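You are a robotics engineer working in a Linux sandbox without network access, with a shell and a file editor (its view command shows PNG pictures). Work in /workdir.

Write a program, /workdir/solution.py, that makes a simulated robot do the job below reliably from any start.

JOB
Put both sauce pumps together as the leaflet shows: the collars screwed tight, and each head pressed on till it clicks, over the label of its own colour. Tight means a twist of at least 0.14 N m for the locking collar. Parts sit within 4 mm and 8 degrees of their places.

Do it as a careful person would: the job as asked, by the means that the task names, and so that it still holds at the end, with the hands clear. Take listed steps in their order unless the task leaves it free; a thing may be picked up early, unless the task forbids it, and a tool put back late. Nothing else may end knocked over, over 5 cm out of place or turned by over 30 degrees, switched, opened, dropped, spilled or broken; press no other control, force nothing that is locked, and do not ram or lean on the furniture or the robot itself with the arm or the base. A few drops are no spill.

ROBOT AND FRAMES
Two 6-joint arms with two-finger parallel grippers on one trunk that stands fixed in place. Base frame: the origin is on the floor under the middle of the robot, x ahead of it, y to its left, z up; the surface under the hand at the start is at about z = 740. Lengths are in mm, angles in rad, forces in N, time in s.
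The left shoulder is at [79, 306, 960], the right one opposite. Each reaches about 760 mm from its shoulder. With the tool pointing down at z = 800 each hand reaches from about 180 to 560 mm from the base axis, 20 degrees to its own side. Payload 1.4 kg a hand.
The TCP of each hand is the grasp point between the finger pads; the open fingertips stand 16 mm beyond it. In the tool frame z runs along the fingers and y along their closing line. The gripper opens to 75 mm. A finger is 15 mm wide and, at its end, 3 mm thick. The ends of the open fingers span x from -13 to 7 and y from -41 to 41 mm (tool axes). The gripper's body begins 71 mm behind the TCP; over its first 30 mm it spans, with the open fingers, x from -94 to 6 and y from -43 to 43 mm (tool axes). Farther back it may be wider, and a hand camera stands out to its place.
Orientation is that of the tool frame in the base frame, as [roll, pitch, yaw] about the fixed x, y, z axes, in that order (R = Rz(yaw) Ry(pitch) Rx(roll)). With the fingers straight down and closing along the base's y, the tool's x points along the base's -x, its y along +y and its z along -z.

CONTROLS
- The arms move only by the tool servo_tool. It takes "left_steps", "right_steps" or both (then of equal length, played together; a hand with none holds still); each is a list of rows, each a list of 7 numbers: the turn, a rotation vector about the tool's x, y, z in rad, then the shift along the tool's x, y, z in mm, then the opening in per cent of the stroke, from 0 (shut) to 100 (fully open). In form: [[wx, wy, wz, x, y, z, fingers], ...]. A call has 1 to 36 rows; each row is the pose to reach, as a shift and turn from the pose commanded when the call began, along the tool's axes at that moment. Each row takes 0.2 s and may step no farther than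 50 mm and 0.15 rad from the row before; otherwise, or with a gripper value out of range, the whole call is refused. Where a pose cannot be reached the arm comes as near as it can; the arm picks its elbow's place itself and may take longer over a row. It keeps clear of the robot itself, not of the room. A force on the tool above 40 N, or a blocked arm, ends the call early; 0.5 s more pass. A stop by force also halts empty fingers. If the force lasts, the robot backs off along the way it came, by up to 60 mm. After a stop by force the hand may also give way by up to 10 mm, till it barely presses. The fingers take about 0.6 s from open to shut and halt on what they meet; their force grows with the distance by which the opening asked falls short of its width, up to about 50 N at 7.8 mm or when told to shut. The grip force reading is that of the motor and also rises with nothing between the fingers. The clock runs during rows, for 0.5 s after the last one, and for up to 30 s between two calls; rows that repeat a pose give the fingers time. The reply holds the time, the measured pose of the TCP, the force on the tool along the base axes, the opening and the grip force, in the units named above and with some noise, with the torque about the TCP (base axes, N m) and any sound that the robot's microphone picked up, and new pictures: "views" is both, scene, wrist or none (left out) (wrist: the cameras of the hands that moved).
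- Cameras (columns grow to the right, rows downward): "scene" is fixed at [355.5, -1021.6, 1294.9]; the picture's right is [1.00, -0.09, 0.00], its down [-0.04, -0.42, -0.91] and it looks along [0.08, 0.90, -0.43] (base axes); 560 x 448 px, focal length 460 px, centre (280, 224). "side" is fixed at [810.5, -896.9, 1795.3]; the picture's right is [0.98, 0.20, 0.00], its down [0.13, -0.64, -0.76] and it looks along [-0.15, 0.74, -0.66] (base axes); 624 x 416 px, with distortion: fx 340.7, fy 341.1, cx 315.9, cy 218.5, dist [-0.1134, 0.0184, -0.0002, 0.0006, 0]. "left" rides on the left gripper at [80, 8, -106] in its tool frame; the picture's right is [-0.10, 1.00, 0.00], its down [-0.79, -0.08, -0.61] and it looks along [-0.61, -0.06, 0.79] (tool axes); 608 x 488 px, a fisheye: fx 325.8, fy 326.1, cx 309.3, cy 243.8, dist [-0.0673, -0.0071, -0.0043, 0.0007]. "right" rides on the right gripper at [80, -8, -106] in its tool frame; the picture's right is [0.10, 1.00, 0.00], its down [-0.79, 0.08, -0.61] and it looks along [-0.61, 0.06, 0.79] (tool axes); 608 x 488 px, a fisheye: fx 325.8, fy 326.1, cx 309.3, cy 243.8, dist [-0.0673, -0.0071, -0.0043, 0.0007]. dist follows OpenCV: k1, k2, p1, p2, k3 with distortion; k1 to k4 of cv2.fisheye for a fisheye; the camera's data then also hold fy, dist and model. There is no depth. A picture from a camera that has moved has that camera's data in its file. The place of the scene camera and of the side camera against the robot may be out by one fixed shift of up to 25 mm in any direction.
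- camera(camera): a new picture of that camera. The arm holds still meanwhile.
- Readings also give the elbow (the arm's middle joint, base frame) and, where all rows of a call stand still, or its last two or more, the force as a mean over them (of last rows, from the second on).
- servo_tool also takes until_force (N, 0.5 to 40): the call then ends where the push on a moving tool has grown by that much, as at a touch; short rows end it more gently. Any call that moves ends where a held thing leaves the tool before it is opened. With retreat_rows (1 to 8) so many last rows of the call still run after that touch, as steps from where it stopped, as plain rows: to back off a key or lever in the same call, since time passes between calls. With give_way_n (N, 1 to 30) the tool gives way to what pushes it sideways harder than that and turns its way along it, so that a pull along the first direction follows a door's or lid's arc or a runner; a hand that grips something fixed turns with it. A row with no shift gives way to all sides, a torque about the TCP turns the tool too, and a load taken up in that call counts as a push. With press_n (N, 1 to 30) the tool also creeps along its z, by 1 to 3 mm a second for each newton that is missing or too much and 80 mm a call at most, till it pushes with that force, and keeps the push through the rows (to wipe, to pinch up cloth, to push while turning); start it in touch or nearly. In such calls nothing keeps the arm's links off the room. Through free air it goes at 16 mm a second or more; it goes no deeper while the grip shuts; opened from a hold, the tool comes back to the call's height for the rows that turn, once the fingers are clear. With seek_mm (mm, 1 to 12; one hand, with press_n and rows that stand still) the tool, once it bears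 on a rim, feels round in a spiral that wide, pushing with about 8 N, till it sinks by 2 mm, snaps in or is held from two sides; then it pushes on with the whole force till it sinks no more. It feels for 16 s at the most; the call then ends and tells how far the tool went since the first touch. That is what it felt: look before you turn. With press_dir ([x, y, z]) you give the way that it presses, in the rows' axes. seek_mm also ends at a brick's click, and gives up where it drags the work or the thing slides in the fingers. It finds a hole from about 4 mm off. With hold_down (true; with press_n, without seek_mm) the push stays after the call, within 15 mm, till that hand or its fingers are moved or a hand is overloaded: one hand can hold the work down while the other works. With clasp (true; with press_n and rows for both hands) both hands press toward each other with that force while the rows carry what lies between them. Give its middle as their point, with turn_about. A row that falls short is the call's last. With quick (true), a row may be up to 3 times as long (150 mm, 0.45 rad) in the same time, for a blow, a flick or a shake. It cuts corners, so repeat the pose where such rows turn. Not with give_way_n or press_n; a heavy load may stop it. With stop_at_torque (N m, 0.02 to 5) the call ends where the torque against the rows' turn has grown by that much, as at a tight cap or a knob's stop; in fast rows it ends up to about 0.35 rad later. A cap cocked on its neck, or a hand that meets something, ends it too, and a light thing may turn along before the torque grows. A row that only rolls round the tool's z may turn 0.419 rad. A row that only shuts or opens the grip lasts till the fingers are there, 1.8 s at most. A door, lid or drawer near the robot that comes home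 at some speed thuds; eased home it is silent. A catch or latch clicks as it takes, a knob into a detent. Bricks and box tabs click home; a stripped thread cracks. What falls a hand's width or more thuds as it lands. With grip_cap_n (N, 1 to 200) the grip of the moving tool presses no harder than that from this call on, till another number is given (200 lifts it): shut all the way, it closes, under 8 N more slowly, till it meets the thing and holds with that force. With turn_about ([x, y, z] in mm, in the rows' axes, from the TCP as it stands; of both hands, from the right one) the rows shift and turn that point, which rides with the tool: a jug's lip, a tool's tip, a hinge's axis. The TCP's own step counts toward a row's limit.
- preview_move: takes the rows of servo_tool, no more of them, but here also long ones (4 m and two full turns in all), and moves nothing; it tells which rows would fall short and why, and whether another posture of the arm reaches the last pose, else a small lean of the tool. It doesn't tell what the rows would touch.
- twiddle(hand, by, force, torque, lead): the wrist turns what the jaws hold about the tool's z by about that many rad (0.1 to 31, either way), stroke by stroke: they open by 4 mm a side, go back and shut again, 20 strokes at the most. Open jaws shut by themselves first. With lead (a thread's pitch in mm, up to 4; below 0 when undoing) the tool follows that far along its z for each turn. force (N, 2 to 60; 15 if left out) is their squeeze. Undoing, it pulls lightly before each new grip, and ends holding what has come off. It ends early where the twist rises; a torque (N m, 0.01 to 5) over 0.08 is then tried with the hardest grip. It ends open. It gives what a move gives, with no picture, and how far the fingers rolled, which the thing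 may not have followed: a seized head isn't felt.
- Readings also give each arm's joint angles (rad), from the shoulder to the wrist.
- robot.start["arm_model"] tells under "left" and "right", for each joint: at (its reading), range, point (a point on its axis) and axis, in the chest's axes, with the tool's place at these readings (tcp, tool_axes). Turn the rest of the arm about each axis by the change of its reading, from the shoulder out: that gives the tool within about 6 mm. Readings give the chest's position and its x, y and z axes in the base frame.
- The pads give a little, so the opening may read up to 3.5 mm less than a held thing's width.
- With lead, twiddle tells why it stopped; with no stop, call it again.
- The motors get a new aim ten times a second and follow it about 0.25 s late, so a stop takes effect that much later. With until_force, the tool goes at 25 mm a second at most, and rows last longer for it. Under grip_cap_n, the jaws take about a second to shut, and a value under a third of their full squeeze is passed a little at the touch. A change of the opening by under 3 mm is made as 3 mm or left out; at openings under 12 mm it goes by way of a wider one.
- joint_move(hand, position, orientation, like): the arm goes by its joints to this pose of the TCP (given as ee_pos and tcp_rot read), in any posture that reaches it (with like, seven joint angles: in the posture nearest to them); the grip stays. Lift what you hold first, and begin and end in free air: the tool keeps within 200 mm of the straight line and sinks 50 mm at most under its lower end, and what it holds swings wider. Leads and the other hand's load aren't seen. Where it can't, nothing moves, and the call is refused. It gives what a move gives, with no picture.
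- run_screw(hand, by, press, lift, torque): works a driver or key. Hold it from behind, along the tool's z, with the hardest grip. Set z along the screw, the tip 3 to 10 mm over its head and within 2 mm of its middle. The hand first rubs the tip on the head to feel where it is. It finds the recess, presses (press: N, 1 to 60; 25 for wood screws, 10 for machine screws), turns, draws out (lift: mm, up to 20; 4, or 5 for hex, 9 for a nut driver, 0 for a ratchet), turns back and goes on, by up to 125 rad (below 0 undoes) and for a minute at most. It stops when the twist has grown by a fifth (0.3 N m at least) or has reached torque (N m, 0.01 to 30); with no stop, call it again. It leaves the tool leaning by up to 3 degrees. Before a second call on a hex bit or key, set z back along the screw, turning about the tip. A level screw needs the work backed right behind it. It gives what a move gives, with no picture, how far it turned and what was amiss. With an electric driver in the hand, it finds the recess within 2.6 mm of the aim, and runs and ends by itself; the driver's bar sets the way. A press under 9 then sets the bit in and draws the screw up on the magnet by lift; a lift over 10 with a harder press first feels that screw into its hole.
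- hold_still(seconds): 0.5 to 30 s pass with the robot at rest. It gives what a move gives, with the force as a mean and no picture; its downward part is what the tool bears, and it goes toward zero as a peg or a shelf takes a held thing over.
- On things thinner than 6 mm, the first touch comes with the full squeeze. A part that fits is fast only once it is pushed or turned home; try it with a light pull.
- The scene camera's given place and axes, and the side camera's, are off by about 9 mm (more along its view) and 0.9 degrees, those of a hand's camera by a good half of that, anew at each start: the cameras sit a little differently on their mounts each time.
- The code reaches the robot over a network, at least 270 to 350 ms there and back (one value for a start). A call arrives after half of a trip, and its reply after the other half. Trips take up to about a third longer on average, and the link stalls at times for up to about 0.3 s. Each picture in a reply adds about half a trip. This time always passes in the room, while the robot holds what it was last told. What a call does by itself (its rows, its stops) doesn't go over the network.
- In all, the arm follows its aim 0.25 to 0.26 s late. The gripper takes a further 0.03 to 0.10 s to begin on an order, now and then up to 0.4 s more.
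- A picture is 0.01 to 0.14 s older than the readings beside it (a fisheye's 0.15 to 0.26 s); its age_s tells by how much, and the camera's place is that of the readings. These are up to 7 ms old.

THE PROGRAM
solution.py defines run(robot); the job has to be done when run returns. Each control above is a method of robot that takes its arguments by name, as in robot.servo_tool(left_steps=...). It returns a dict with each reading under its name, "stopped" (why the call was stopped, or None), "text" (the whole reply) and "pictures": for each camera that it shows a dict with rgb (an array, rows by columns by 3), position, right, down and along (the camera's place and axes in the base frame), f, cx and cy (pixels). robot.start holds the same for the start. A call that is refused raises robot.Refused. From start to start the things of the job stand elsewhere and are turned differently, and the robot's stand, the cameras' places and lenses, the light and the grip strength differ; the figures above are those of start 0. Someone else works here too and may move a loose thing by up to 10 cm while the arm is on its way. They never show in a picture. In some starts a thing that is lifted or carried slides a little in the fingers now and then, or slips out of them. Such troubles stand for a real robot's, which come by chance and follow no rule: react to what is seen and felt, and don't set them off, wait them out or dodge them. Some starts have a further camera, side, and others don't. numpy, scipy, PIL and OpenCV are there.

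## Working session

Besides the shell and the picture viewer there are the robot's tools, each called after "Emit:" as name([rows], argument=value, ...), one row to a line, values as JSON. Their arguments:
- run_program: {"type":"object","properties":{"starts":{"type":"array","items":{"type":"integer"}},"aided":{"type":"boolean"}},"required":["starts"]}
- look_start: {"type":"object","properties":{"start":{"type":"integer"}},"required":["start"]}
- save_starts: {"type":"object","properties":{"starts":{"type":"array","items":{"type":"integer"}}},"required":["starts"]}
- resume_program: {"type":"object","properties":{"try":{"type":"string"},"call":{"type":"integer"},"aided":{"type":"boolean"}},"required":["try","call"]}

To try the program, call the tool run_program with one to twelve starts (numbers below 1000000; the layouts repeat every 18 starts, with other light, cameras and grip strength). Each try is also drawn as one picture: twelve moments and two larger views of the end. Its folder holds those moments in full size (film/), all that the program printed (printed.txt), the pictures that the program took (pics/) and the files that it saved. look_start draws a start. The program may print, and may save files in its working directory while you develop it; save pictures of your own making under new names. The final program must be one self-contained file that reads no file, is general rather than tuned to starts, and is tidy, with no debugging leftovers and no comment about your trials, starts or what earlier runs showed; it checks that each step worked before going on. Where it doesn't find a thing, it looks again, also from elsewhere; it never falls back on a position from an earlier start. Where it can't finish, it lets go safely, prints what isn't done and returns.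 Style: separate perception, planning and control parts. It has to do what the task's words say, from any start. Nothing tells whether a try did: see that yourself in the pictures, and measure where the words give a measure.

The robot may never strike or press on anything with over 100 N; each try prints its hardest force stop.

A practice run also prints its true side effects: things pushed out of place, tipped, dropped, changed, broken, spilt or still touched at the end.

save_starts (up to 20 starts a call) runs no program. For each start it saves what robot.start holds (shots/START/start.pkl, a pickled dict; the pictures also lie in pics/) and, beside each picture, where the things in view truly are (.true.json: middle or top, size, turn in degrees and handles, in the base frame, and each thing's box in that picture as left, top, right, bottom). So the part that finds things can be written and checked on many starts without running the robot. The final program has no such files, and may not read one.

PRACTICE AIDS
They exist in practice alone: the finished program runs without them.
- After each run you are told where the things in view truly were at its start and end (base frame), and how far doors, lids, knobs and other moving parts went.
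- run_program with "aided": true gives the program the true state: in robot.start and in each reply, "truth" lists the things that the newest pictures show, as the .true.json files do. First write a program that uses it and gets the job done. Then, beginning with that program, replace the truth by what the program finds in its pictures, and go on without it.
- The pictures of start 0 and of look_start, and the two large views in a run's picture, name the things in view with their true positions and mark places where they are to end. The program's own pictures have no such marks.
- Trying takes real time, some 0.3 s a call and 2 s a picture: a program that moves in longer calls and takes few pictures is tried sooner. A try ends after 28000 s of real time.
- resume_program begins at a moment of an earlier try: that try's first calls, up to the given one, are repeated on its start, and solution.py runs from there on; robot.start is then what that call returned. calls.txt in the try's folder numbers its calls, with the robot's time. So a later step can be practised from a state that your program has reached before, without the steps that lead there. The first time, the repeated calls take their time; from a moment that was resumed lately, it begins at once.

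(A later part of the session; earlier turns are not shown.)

View /workdir/v/b.jpg

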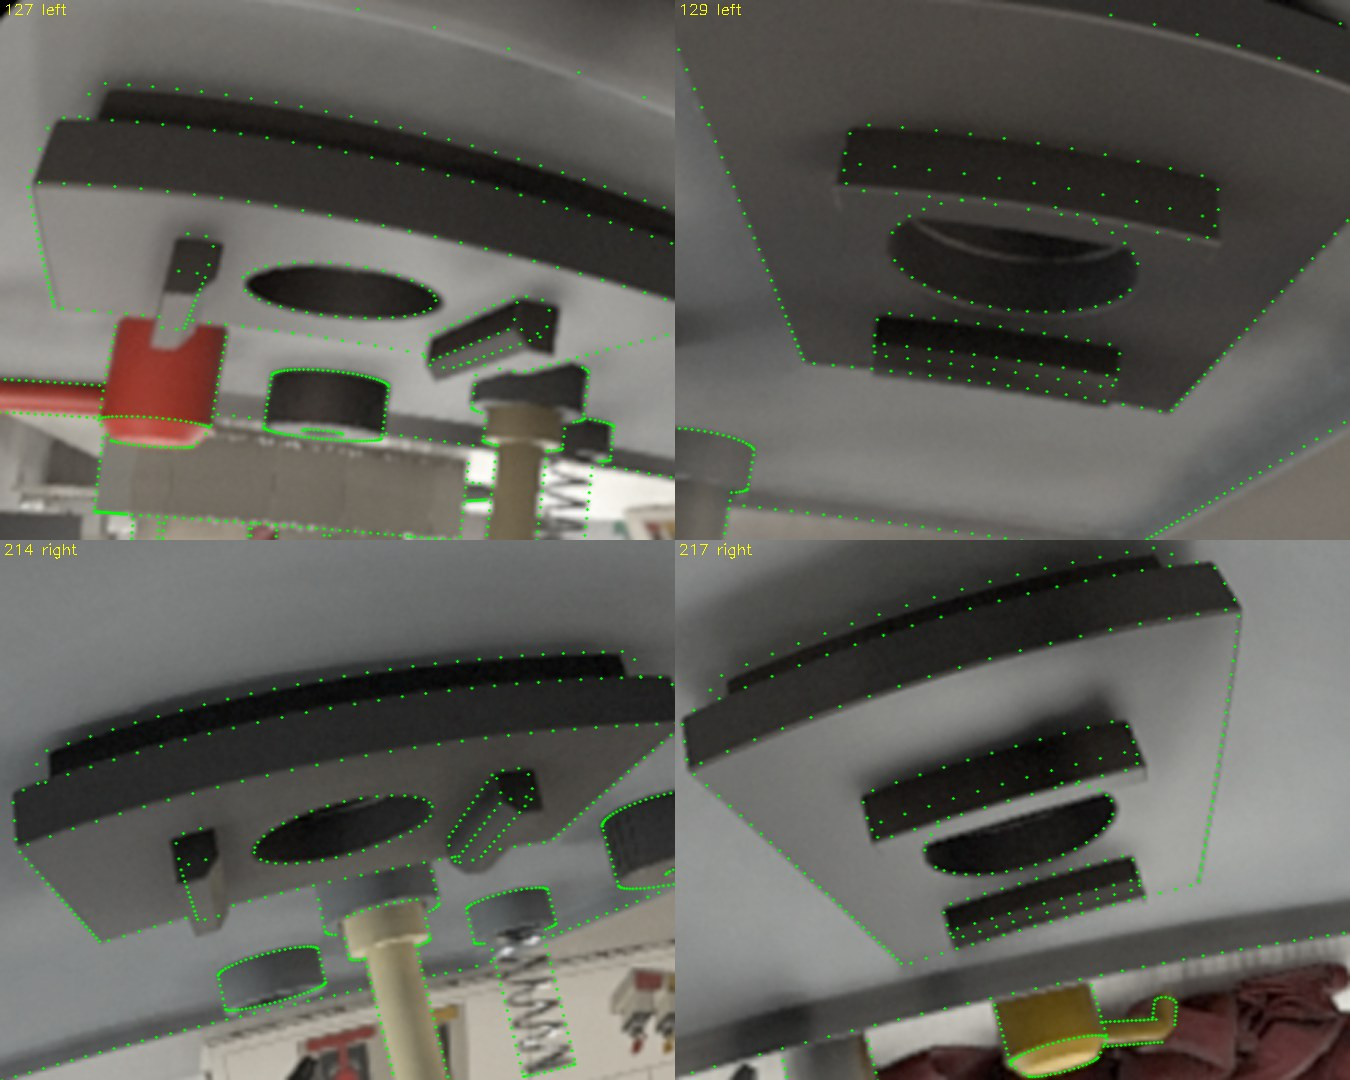

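View /workdir/v/a.jpg

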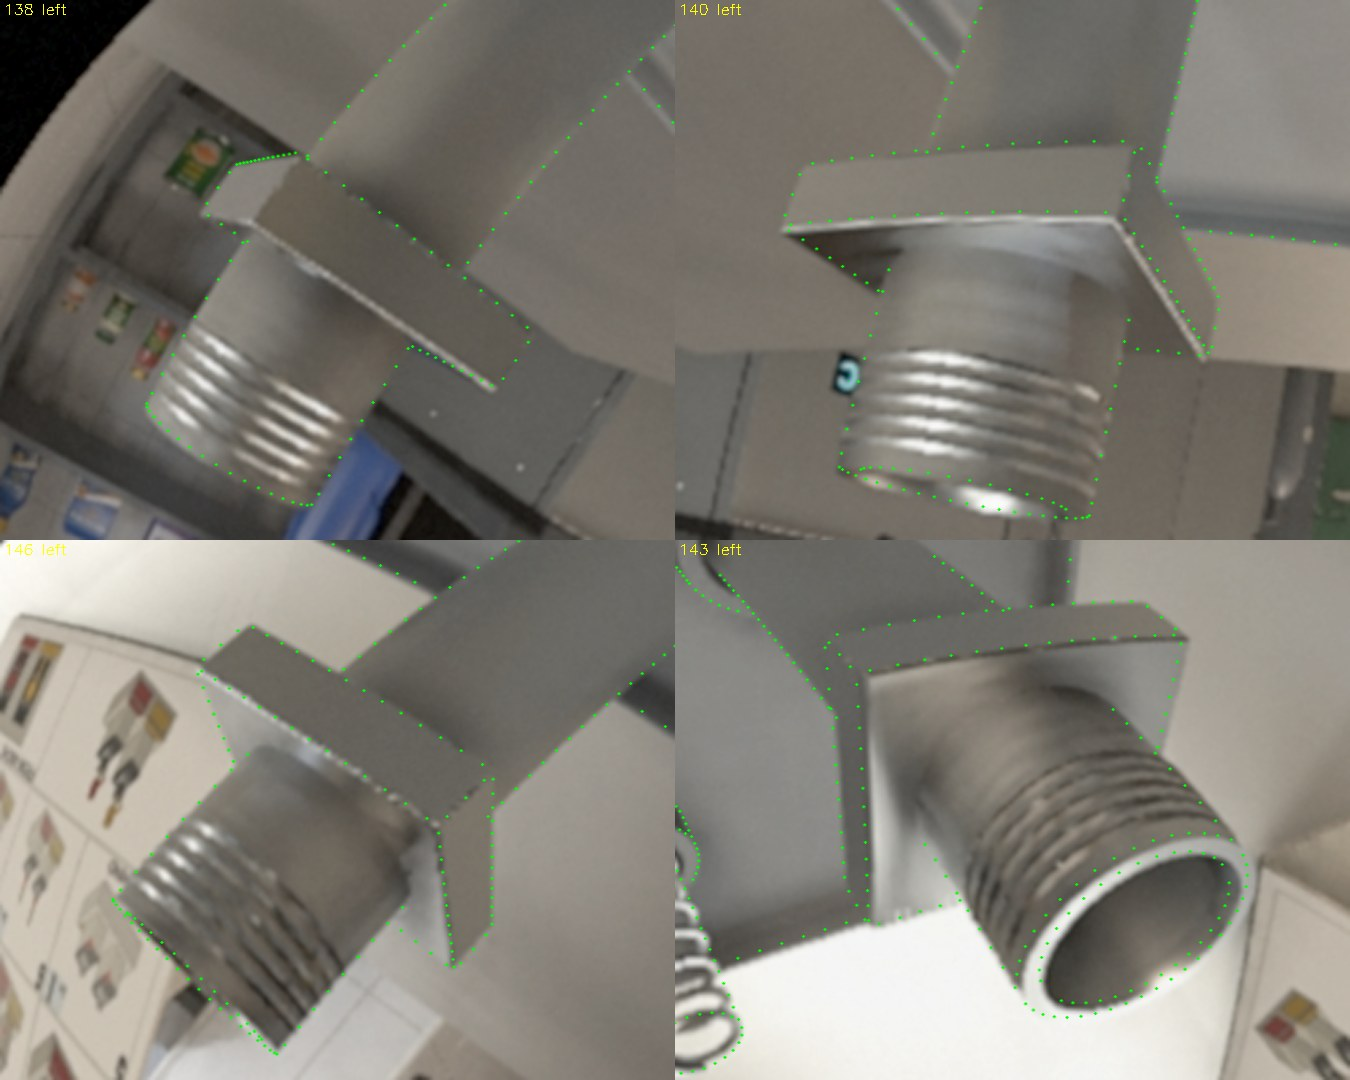

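```bash
cd /workdir; ls; ls src dev runs; wc -l src/*.py dev/x_*.py; cat dev/build.sh
```

```text
dev
pics
runs
shots
solution.py
src
start0
v
dev:
ba.pkl
baH.pkl
base.py
build.sh
cam.py
fing.pkl
kin.py
lib.py
lib2.py
models.py
old
plot.py
rect.py
rel.pkl
t1.py
t10.py
t11.py
t12.py
t13.py
t14.py
t15.py
t16.py
t17.py
t18.py
t19.py
t2.py
t20.py
t21.py
t22.py
t23.py
t24.py
t25.py
t26.py
t27.py
t3.py
t4.py
t5.py
t6.py
t7.py
t8.py
t9.py
truth.py
views0.pkl
views1.pkl
vw.py
x_a.py
x_cal.py
x_harness.py
x_survey.py

runs:
002_start0
003_start0
004_start0
005_start8
006_start0
006_start5
007_start0
008_start0
008_start15
008_start4
009_start1
009_start10
009_start3
009_start7
010_start0
011_start0
011_start1
011_start2
011_start3
011_start4
011_start5
011_start6
011_start7
011_start8
012_start0
013_start0
014_start0
015_start0

src:
a_geometry.py
b_arm.py
c_shapes.py
d_view.py
e_scene.py
f_finder.py
g_plan.py
h_grips.py
i_hand.py
j_eyes.py
k_fitter.py
l_job.py
   176 src/a_geometry.py
   120 src/b_arm.py
   224 src/c_shapes.py
   221 src/d_view.py
   252 src/e_scene.py
   239 src/f_finder.py
   162 src/g_plan.py
   131 src/h_grips.py
   189 src/i_hand.py
    89 src/j_eyes.py
   136 src/k_fitter.py
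    36 src/l_job.py
     9 dev/x_a.py
    25 dev/x_cal.py
    68 dev/x_harness.py
    12 dev/x_survey.py
  2089 total
#!/bin/bash
# usage: build.sh [extra files appended]
cd /workdir; cat src/*.py "$@" > solution.py; python -c "import ast;ast.parse(open('solution.py').read())" && wc -l solution.py
```

```bash
cd /workdir; cat src/a_*.py src/b_*.py src/c_*.py
```

```text
"""Puts two sauce pumps together as their leaflet shows, with two soft arms and their hand cameras."""

import itertools
from collections import namedtuple

import cv2
import numpy as np
from scipy import ndimage
from scipy.linalg import block_diag
from scipy.spatial import ConvexHull

# ======================================================================
# Geometry (mm, rad; poses are 4 x 4 matrices)
# ======================================================================

EX, EY, EZ = np.eye(3)
FINGERS_DOWN = np.diag([-1.0, 1.0, -1.0])


def unit(v):
    v = np.asarray(v, float)
    return v / (np.linalg.norm(v, axis=-1, keepdims=True) + 1e-12)


def wrap(angle, period=2 * np.pi):
    return (angle + period / 2) % period - period / 2


def rotation(vector):
    return cv2.Rodrigues(np.asarray(vector, float))[0]


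def rotation_vector(matrix):
    axis = np.array([matrix[2, 1] - matrix[1, 2], matrix[0, 2] - matrix[2, 0], matrix[1, 0] - matrix[0, 1]]) / 2
    sine, cosine = np.linalg.norm(axis), (np.trace(matrix) - 1) / 2
    if cosine < -0.99:
        return cv2.Rodrigues(np.ascontiguousarray(matrix))[0].ravel()
    return axis * (np.arctan2(sine, cosine) / sine if sine > 1e-9 else 1.0)


def pose(position=(0, 0, 0), turn=None):
    result = np.eye(4)
    result[:3, 3] = position
    if turn is not None:
        result[:3, :3] = turn
    return result


def upright(x, y, z, yaw=0.0):
    return pose((x, y, z), rotation(EZ * yaw))


def inverse(p):
    return pose(-p[:3, :3].T @ p[:3, 3], p[:3, :3].T)


def apply(p, points):
    return np.asarray(points, float) @ p[:3, :3].T + p[:3, 3]


def nudged(p, twist):
    """The pose shifted by twist[:3] and turned about its own origin by twist[3:]."""
    return pose(p[:3, 3] + twist[:3], rotation(twist[3:]) @ p[:3, :3])


def difference(p, reference):
    """The twist that nudges reference to p."""
    return np.r_[p[:3, 3] - reference[:3, 3], rotation_vector(p[:3, :3] @ reference[:3, :3].T)]


def shifted(p, shift):
    return pose(p[:3, 3] + shift, p[:3, :3])


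def yaw_of(p):
    return np.arctan2(p[1, 0] - p[0, 1], p[0, 0] + p[1, 1])


def tilt_of(p):
    return np.arccos(np.clip(p[2, 2], -1, 1))


def cross_matrix(v):
    return np.array([[0, -v[2], v[1]], [v[2], 0, -v[0]], [-v[1], v[0], 0]])


def about(point):
    """Turns a twist about the base frame's origin into the same twist about a point."""
    return np.block([[np.eye(3), -cross_matrix(point)], [np.zeros((3, 3)), np.eye(3)]])


class Solid:
    """A convex body round some points: its half-spaces, and points along its edges."""

    def __init__(self, points, spacing=5.0):
        self.points = np.asarray(points, float)
        hull = ConvexHull(self.points)
        self.planes = np.unique(hull.equations.round(4), axis=0)
        self.middle = (self.points.min(0) + self.points.max(0)) / 2
        self.radius = np.linalg.norm(self.points - self.middle, axis=1).max()
        lines = []
        for face, neighbours in enumerate(hull.neighbors):
            for corner, other in enumerate(neighbours):
                if other > face and hull.equations[face, :3] @ hull.equations[other, :3] < 0.999:
                    start, end = self.points[np.delete(hull.simplices[face], corner)]
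                    lines.append(np.linspace(start, end, 2 + int(np.linalg.norm(end - start) / spacing)))
        self.outline = np.unique(np.vstack(lines).round(2), axis=0)

    def distance(self, points):
        """A lower bound of the distance to each point, negative inside."""
        return (points @ self.planes[:, :3].T + self.planes[:, 3]).max(-1)

    def hides(self, eye, points, margin):
        """Whether the body, grown by margin, stands between the eye and each point."""
        start = self.planes[:, :3] @ eye + self.planes[:, 3] - margin
        rate = (points - eye) @ self.planes[:, :3].T + 1e-9
        crossing = -start / rate
        enter = np.where(rate < 0, crossing, 0).max(1)
        leave = np.where(rate > 0, crossing, 1).min(1)
        return enter < np.minimum(leave, 1)


def block(low, high, spacing=5.0):
    return Solid(list(itertools.product(*zip(low, high))), spacing)


def drum(radius, bottom, top, frame=np.eye(4), top_radius=None, spacing=8.0):
    angles = np.arange(16) * np.pi / 8
    rings = ((radius, bottom), (top_radius or radius, top))
    return Solid(apply(frame, [(r * np.cos(a), r * np.sin(a), z) for r, z in rings for a in angles]), spacing)


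class Bulk:
    """Solids at their places; each piece is (solid, pose)."""

    def __init__(self, pieces=()):
        self.pieces = list(pieces)
        self.middles = np.array([apply(place, solid.middle) for solid, place in self.pieces]).reshape(-1, 3)
        self.radii = np.array([solid.radius for solid, _ in self.pieces])

    def __add__(self, other):
        return Bulk(self.pieces + other.pieces)

    def lowest(self):
        return min((solid.points @ place[2, :3]).min() + place[2, 3] for solid, place in self.pieces)

    def corners(self):
        return np.vstack([apply(place, solid.points) for solid, place in self.pieces])

    def gap(self, other, enough):
        """The distance to another bulk (negative where they overlap), but no more than enough."""
        apart = np.linalg.norm(self.middles[:, None] - other.middles, axis=2) - self.radii[:, None] - other.radii
        for i, k in np.argwhere(apart < enough):
            (first, first_place), (second, second_place) = self.pieces[i], other.pieces[k]
            forth = inverse(second_place) @ first_place
            back = inverse(forth)
            if max(second.distance(apply(forth, first.middle)) - first.radius,
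                   first.distance(apply(back, second.middle)) - second.radius) < enough:
                enough = min(enough, second.distance(apply(forth, first.outline)).min(),
                             first.distance(apply(back, second.outline)).min())
        return enough

    def hides(self, eye, points, margin):
        """Whether any of it stands between the eye and each point."""
        hidden = np.zeros(len(points), bool)
        if not self.pieces:
            return hidden
        sight, to_middles = points - eye, self.middles - eye
        lengths = (sight * sight).sum(1)[:, None]
        products = sight @ to_middles.T
        along = np.clip(products / lengths, 0, 1)
        near = along * (along * lengths - 2 * products) + (to_middles ** 2).sum(1) < (self.radii + abs(margin)) ** 2
        for k in np.flatnonzero(near.any(0)):
            solid, back, asked = self.pieces[k][0], inverse(self.pieces[k][1]), near[:, k] & ~hidden
            hidden[asked] = solid.hides(apply(back, eye), apply(back, points[asked]), margin)
        return hidden


# ======================================================================
# The arms' geometry
# ======================================================================

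SQUARE_POSTURE = np.array([0, 0, 1, 1, 1, 0]) * np.pi / 2


def swing(axis, point, angle):
    """The motion of a turn about a line."""
    turn = rotation(axis * angle)
    return pose(point - turn @ point, turn)


class Kinematics:
    """An arm as it is built: a turning base, three joints in one upright plane, and two at the wrist."""

    def __init__(self, model, chest):
        self.indices = [i for i, axis in enumerate(model["axis"]) if any(axis)]
        self.first_joints = np.array(model["at"])[self.indices]
        self.range = np.array(model["range"])[self.indices]
        self.zero = self.first_joints
        self.points = np.array(model["point"])[self.indices] + chest
        self.axes = unit(np.array(model["axis"])[self.indices])
        self.zero_tool = pose(np.add(model["tcp"], chest), np.array(model["tool_axes"]).T)
        tool, self.points, axes = self.forward(SQUARE_POSTURE)
        self.zero, self.axes, self.zero_tool = SQUARE_POSTURE, axes.round(), pose(tool[:3, 3], tool[:3, :3].round())
        self.points[:, 1] = self.points[0, 1]
        self.points[4:] = (self.points[5, 0], self.points[0, 1], self.points[4, 2])
        self.base = self.points[0]
        self.wrist = apply(inverse(self.zero_tool), self.points[5])

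    def forward(self, joints):
        """The tool's pose, and a point on each joint's axis with the axis."""
        motion, points, axes = np.eye(4), [], []
        for axis, point, angle in zip(self.axes, self.points, joints - self.zero):
            points.append(motion[:3, :3] @ point + motion[:3, 3])
            axes.append(motion[:3, :3] @ axis)
            motion = motion @ swing(axis, point, angle)
        return motion @ self.zero_tool, np.array(points), np.array(axes)

    def tool(self, joints):
        return self.forward(joints)[0]

    def jacobian(self, joints, point):
        """The twist about a point for a turn of each joint."""
        _, points, axes = self.forward(joints)
        return np.vstack([np.cross(axes, point - points).T, axes.T])

    def gravity(self, joints):
        """Roughly the torque (N m) that the arm's own weight puts on each joint."""
        tool, points, axes = self.forward(joints)
        centres = np.array([points[0], (points[1] + points[2]) / 2, (points[2] + points[3]) / 2, points[4], points[5],
                            apply(tool, (-44, 0, -90))])
        weights = np.triu(np.tile([0, 1.2, 0.9, 0.45, 0.4, 0.7], (6, 1))) * 9.81e-3
        moments = weights @ centres - weights.sum(1)[:, None] * points
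        return axes[:, 1] * moments[:, 0] - axes[:, 0] * moments[:, 1]

    def solve(self, tools):
        """The joints for one tool pose or many; NaN where the arm is too short."""
        tools = np.asarray(tools)
        wrist = tools[..., :3, :3] @ self.wrist + tools[..., :3, 3]
        out, across = wrist[..., 0] - self.base[0], wrist[..., 1] - self.base[1]
        yaw = np.arctan2(across, out)
        turn = tools[..., :3, :3] @ self.zero_tool[:3, :3].T
        cos, sin = np.cos(yaw)[..., None], np.sin(yaw)[..., None]
        ahead, aside = cos * turn[..., 0, :] + sin * turn[..., 1, :], cos * turn[..., 1, :] - sin * turn[..., 0, :]
        pitch = np.arctan2(ahead[..., 2], turn[..., 2, 2])
        lean, roll = np.arcsin(np.clip(-aside[..., 2], -1, 1)), np.arctan2(aside[..., 0], aside[..., 1])
        shoulder, elbow, knuckle, hinge = self.points[1:5, 2] + 1j * (self.points[1:5, 0] - self.base[0])
        upper, fore = elbow - shoulder, knuckle - elbow
        goal = wrist[..., 2] + 1j * np.hypot(out, across) - (hinge - knuckle) * np.exp(1j * pitch) - shoulder
        cosine = (abs(goal) ** 2 - abs(upper) ** 2 - abs(fore) ** 2) / (2 * abs(upper) * abs(fore))
        bend = np.arccos(np.where(abs(cosine) < 1, cosine, np.nan)) - np.angle(fore / upper)
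        lift = np.angle(goal) - np.angle(upper + fore * np.exp(1j * np.nan_to_num(bend)))
        angles = np.stack([yaw, lift, bend, pitch - lift - bend, lean, roll], -1)
        return self.zero + angles * self.axes.sum(1)

    def leeway(self, joints):
        """How far (rad) the joints are from their ends and the arm from being stretched; negative if beyond."""
        ends = np.minimum(joints - self.range[:, 0], self.range[:, 1] - joints).min(-1)
        return np.nan_to_num(np.minimum(ends, (joints[..., 2] - 0.45) / 2), nan=-1)


def finger_piece(*sections):
    """A piece of a finger in tool axes, its pad at y = 0; a section is (z, the x of its back, its thickness)."""
    return Solid([(x, y, z) for z, back, thickness in sections for x in (back, 7) for y in (0, thickness)], 3.0)


FINGER = (finger_piece((16, -6.5, 2.6), (-9, -28, 7.2)), finger_piece((-9, -28, 7.2), (-50, -65, 24), (-71, -85, 25)))
FINGERTIP_CORNERS = np.array([(7, 0, 16), (-6.5, 0, 16), (-28, 0, -9)])
PALM = (block((-95, -46, -101), (8, 46, -64), 8.0), drum(33, -205, -101, pose((-44, 0, 0)), spacing=16.0))
CAMERA_BODY = block((-17, -17, -22), (17, 17, 3))
CAMERA_STALK = block((0, -12, -124), (75, 12, -108), 8.0)
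LINK = drum(44, -30, 285, spacing=25.0)
KNUCKLE = drum(44, -40, 100, spacing=20.0)
WRIST_MOTOR = drum(36, 0, 108, spacing=20.0)
OTHER_FINGER = tuple(Solid(piece.points * (1, -1, 1), 3.0) for piece in FINGER)
FULL_OPENING = 75.0


def gripper_bulk(tool, opening):
    one, other = (tool @ pose((0, sign * opening / 2, 0)) for sign in (1, -1))
    return Bulk([(piece, one) for piece in FINGER] + [(piece, other) for piece in OTHER_FINGER]
                + [(piece, tool) for piece in PALM])


def pointing(origin, direction):
    """A pose whose z runs along a direction."""
    z = unit(direction)
    x = unit(np.cross(EY if abs(z[1]) < 0.9 else EX, z))
    return pose(origin, np.array([x, np.cross(z, x), z]).T)


def link_bulk(points, axes):
    """The arm from its shoulder to its wrist."""
    forward = axes[4] * np.sign(axes[4] @ np.cross(axes[3], points[3] - points[4]))
    return Bulk([(LINK, pointing(points[1], points[2] - points[1])), (LINK, pointing(points[2], points[3] - points[2])),
                 (KNUCKLE, pointing(points[3], points[4] - points[3])), (WRIST_MOTOR, pointing(points[4], forward))])


# ======================================================================
# Perception: what the things look like
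# ======================================================================

ANY, DARK, LIGHT, RED, YELLOW, CREAM, SEAM, WIRE = range(8)


def rounded_rectangle(half_x, half_y, radius=0.0, middle=(0, 0)):
    """Corner points, anticlockwise."""
    corners = []
    for k, (sx, sy) in enumerate(((1, 1), (-1, 1), (-1, -1), (1, -1))):
        for a in (k + np.linspace(0, 1, 4 if radius > 6 else 2 if radius else 1)) * np.pi / 2:
            corners.append((sx * (half_x - radius) + radius * np.cos(a), sy * (half_y - radius) + radius * np.sin(a)))
    return np.array(corners) + middle


class Shape:
    """The edges that a thing shows and the solids with which it hides others; origin at its foot.

    An edge point is a row of: place, tangent, the normals of the two faces that meet there,
    the way out of the thing, the contrast to expect (cue), and the length that it stands for.
    """

    def __init__(self, spacing=2.5):
        self.spacing = spacing
        self.rows = []
        self.cones = []
        self.solids = []

    def edge(self, start, end, face, other_face, cue, out=None):
        start, end = np.asarray(start, float), np.asarray(end, float)
        length = np.linalg.norm(end - start)
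        count = max(1, round(length / self.spacing))
        out = unit(np.add(face, other_face)) if out is None else out
        for k in range(count):
            place = start + (end - start) * (k + 0.5) / count
            self.rows.append(np.r_[place, (end - start) / length, face, other_face, out, cue, length / count])

    def rim(self, outline, z, cue, face=EZ, hole=False, painted=False):
        """A level edge round an outline."""
        for a, b in zip(outline, np.roll(outline, -1, 0)):
            side = unit([b[1] - a[1], a[0] - b[0], 0]) * (-1 if hole else 1)
            self.edge((*a, z), (*b, z), face, 0 * side if painted else side, cue, side if painted else None)

    def prism(self, outline, bottom, top, cue, foot=True):
        self.rim(outline, top, cue)
        if foot:
            self.rim(outline, bottom, cue, -EZ)
        sides = [unit([b[1] - a[1], a[0] - b[0], 0]) for a, b in zip(outline, np.roll(outline, -1, 0))]
        for k, corner in enumerate(outline):
            self.edge((*corner, bottom), (*corner, top), sides[k - 1], sides[k], cue)
        self.solids.append(Solid([(*corner, z) for corner in outline for z in (bottom, top)]))

    def ring(self, radius, z, cue, face=(0, 1), other_face=(1, 0), frame=np.eye(4)):
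        """A circular edge; the faces' normals are given as (outward, upward)."""
        count = max(16, round(2 * np.pi * radius / self.spacing * 1.3))
        for a in np.arange(count) * 2 * np.pi / count:
            radial = frame[:3, :3] @ (np.cos(a), np.sin(a), 0)
            first, second = (f[0] * radial + f[1] * frame[:3, 2] for f in (face, other_face))
            self.rows.append(np.r_[frame[:3, 3] + radius * radial + z * frame[:3, 2], np.cross(frame[:3, 2], radial),
                                   first, second, unit(first + second), cue, 2 * np.pi * radius / count])

    def turned(self, radius, bottom, top, cue, top_radius=None, frame=np.eye(4), ends=(True, True)):
        """A cylinder or cone."""
        top_radius = top_radius or radius
        wall = unit([top - bottom, radius - top_radius])
        self.cones.append((frame, radius, top_radius, bottom, top, wall, cue))
        self.solids.append(drum(radius, bottom, top, frame, top_radius))
        if ends[0]:
            self.ring(radius, bottom, cue, (0, -1), wall, frame)
        if ends[1]:
            self.ring(top_radius, top, cue, (0, 1), wall, frame)

    def seen_from(self, eye):
        """Place, tangent, way out, cue and length of the edge points that face the eye."""
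        if isinstance(self.rows, list):
            self.rows = np.array(self.rows).reshape(-1, 17)
        sight = unit(eye - self.rows[:, :3])
        first, second = (sight * self.rows[:, 6:9]).sum(1), (sight * self.rows[:, 9:12]).sum(1)
        rows = self.rows[:, [0, 1, 2, 3, 4, 5, 12, 13, 14, 15, 16]]
        crease = (first > 0) & (second > 0)
        rows[crease & (rows[:, 9] < SEAM), 9] = ANY
        rows[crease, 10] *= 0.5
        parts = [rows[(np.maximum(first, second) > 0.03) & ~(crease & (np.minimum(first, second) < 0.2))]]
        for frame, radius, top_radius, bottom, top, wall, cue in self.cones:
            x, y, z = apply(inverse(frame), eye)
            cosine = (radius - wall[1] / wall[0] * (z - bottom)) / (np.hypot(x, y) + 1e-9)
            if abs(cosine) > 0.95:
                continue
            count = max(1, round((top - bottom) / self.spacing))
            for a in np.arctan2(y, x) + np.arccos(cosine) * np.array([1, -1]):
                radial = np.array([np.cos(a), np.sin(a), 0])
                start, end = apply(frame, [radius * radial + bottom * EZ, top_radius * radial + top * EZ])
                places = start + np.outer((np.arange(count) + 0.5) / count, end - start)
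                rest = np.r_[unit(end - start), frame[:3, :3] @ radial, cue, (top - bottom) / count]
                parts.append(np.c_[places, np.tile(rest, (count, 1))])
        return np.vstack(parts)

    def bulk(self, place):
        return Bulk((solid, place) for solid in self.solids)


TABLE = 740.0
TRAY_FLOOR = 4.0
TRAY_HALF = np.array([130.5, 161.9])
CUPS = {"piston": (12, 5, 14.0), "spring": (85, 60, 14.0), "barrel": (12, 100, 17.7)}
BAY_X = {"yellow": -52.3, "red": 52.3}


def stand_shape():
    shape = Shape(5)
    shape.prism(rounded_rectangle(105, 65), 0, 50, SEAM, foot=False)
    for x in BAY_X.values():
        shape.rim(rounded_rectangle(30.6, 44.6, 0, (x, 0)), 50, SEAM, hole=True)
    shape.spacing = 2.5
    for x, cue in ((BAY_X["yellow"], YELLOW), (BAY_X["red"], RED)):
        shape.rim(rounded_rectangle(42, 6.75, 0, (x, -55.4)), 50.2, cue, painted=True)
        label = rounded_rectangle(41.8, 15.8, 0, (x, 27.4))
        for a, b in zip(label, np.roll(label, -1, 0)):
            shape.edge((a[0], -65.2, a[1]), (b[0], -65.2, b[1]), -EY, 0 * EY, cue, unit([b[1] - a[1], 0, a[0] - b[0]]))
    return shape


def tray_shape(sign):
    """The left tray (sign 1) or its mirror image."""
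    shape = Shape(6)
    outline = rounded_rectangle(*TRAY_HALF, 15.4)
    shape.rim(outline, 12.15, DARK)
    shape.rim(outline, 1, DARK, -EZ)
    for axis, end in itertools.product((0, 1), (1, -1)):
        low, high = np.r_[-TRAY_HALF, 0], np.r_[TRAY_HALF, 12]
        low[axis], high[axis] = sorted(end * (TRAY_HALF[axis] - np.array([0, 8])))
        shape.solids.append(block(low, high, 8.0))
    shape.spacing = 2.5
    for x, y, radius in CUPS.values():
        shape.turned(radius, TRAY_FLOOR, 15.7, ANY, frame=pose((sign * x, y, 0)))
    return shape


def jar_shape():
    shape = Shape(4)
    shape.prism(rounded_rectangle(28.7, 42.6, 2.5), 0, 105, ANY)
    shape.rim(rounded_rectangle(26.1, 40), 105, LIGHT, hole=True)
    return shape


def lid_shape():
    shape = Shape(3)
    shape.prism(rounded_rectangle(26.2, 40), 0, 5.8, DARK)
    shape.prism(rounded_rectangle(28.8, 42.9), 5.8, 13.3, DARK)
    shape.ring(13.55, 13.3, ANY, (0, 1), (-1, 0))
    for y in (21.8, -21.8):
        shape.prism(rounded_rectangle(15.8, 2.3, 0, (0, y)), 13.3, 17.8, ANY)
    return shape


def barrel_shape():
    shape = Shape(2.5)
    shape.turned(12.9, 0, 80.4, ANY, ends=(True, False))
    shape.prism(rounded_rectangle(18, 18), 80.4, 87.7, ANY)
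    shape.turned(13, 87.7, 110, ANY, ends=(False, True))
    shape.ring(10.7, 110, ANY, (0, 1), (-1, 0))
    return shape


def spring_shape():
    shape = Shape(3)
    shape.turned(8.8, 0, 60, WIRE)
    return shape


def piston_shape():
    shape = Shape(2)
    shape.turned(9.9, 0, 20, CREAM)
    shape.turned(6.2, 20, 76.5, CREAM, ends=(False, True))
    shape.turned(4.8, 76.5, 88, CREAM, ends=(False, True))
    return shape


def collar_shape():
    shape = Shape(2)
    shape.turned(18.8, 0, 16, DARK)
    shape.ring(6.5, 16, ANY, (0, 1), (-1, 0))
    return shape


def head_shape(cue):
    """Its spout points along -y."""
    shape = Shape(2)
    shape.turned(14.8, 0, 23.6, cue, ends=(True, False))
    shape.ring(14.8, 23.6, cue, unit([1, 1]), (1, 0))
    shape.turned(14.8, 23.6, 28, cue, 10.9, ends=(False, True))
    root, bend, tip = np.array([(0, 0, 19.3), (0, -49.7, 19.3), (0, -55.5, 9.75)])
    shape.turned(3.85, 15, 49.7, cue, frame=pointing(root, bend - root), ends=(False, False))
    shape.turned(3.85, 2, np.linalg.norm(tip - bend), cue, frame=pointing(bend, tip - bend), ends=(False, True))
    return shape


def fingers_shape(opening):
    """The fingers' outline as their own camera sees it, in tool axes."""
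    lines = [(EY, [(7, 2.7, 14.5), (7, 7.2, -9), (7, 13, -25), (7, 21.6, -45)]), (EZ, [(5.2, 0.3, 16.1), (5.2, 2, 16.1)])]
    if opening > 20:
        lines.append((-EY, [(-7.6, 0, 14), (-23.5, 0.4, -3.8), (-45.3, 2, -28)]))
    shape = Shape(1.5)
    for (out, corners), mirror in itertools.product(lines, ((1, 1, 1), (1, -1, 1))):
        corners = (np.array(corners) + EY * opening / 2) * mirror
        for start, end in zip(corners, corners[1:]):
            shape.edge(start, end, EX, 0 * EX, ANY, out * mirror)
    return shape


# folds: how many turns about its axis leave it the same (0: it is round).
Kind = namedtuple("Kind", "name shape height folds")
STAND = Kind("stand", stand_shape(), 50, 1)
TRAYS = {"left": Kind("left tray", tray_shape(1), 12, 1), "right": Kind("right tray", tray_shape(-1), 12, 1)}
JAR = Kind("jar", jar_shape(), 105, 2)
LID = Kind("lid", lid_shape(), 17, 2)
BARREL = Kind("barrel", barrel_shape(), 110, 4)
SPRING = Kind("spring", spring_shape(), 60, 0)
PISTON = Kind("piston", piston_shape(), 88, 0)
COLLAR = Kind("collar", collar_shape(), 16, 0)
HEADS = {"red": Kind("red head", head_shape(RED), 28, 1), "yellow": Kind("yellow head", head_shape(YELLOW), 28, 1)}
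```

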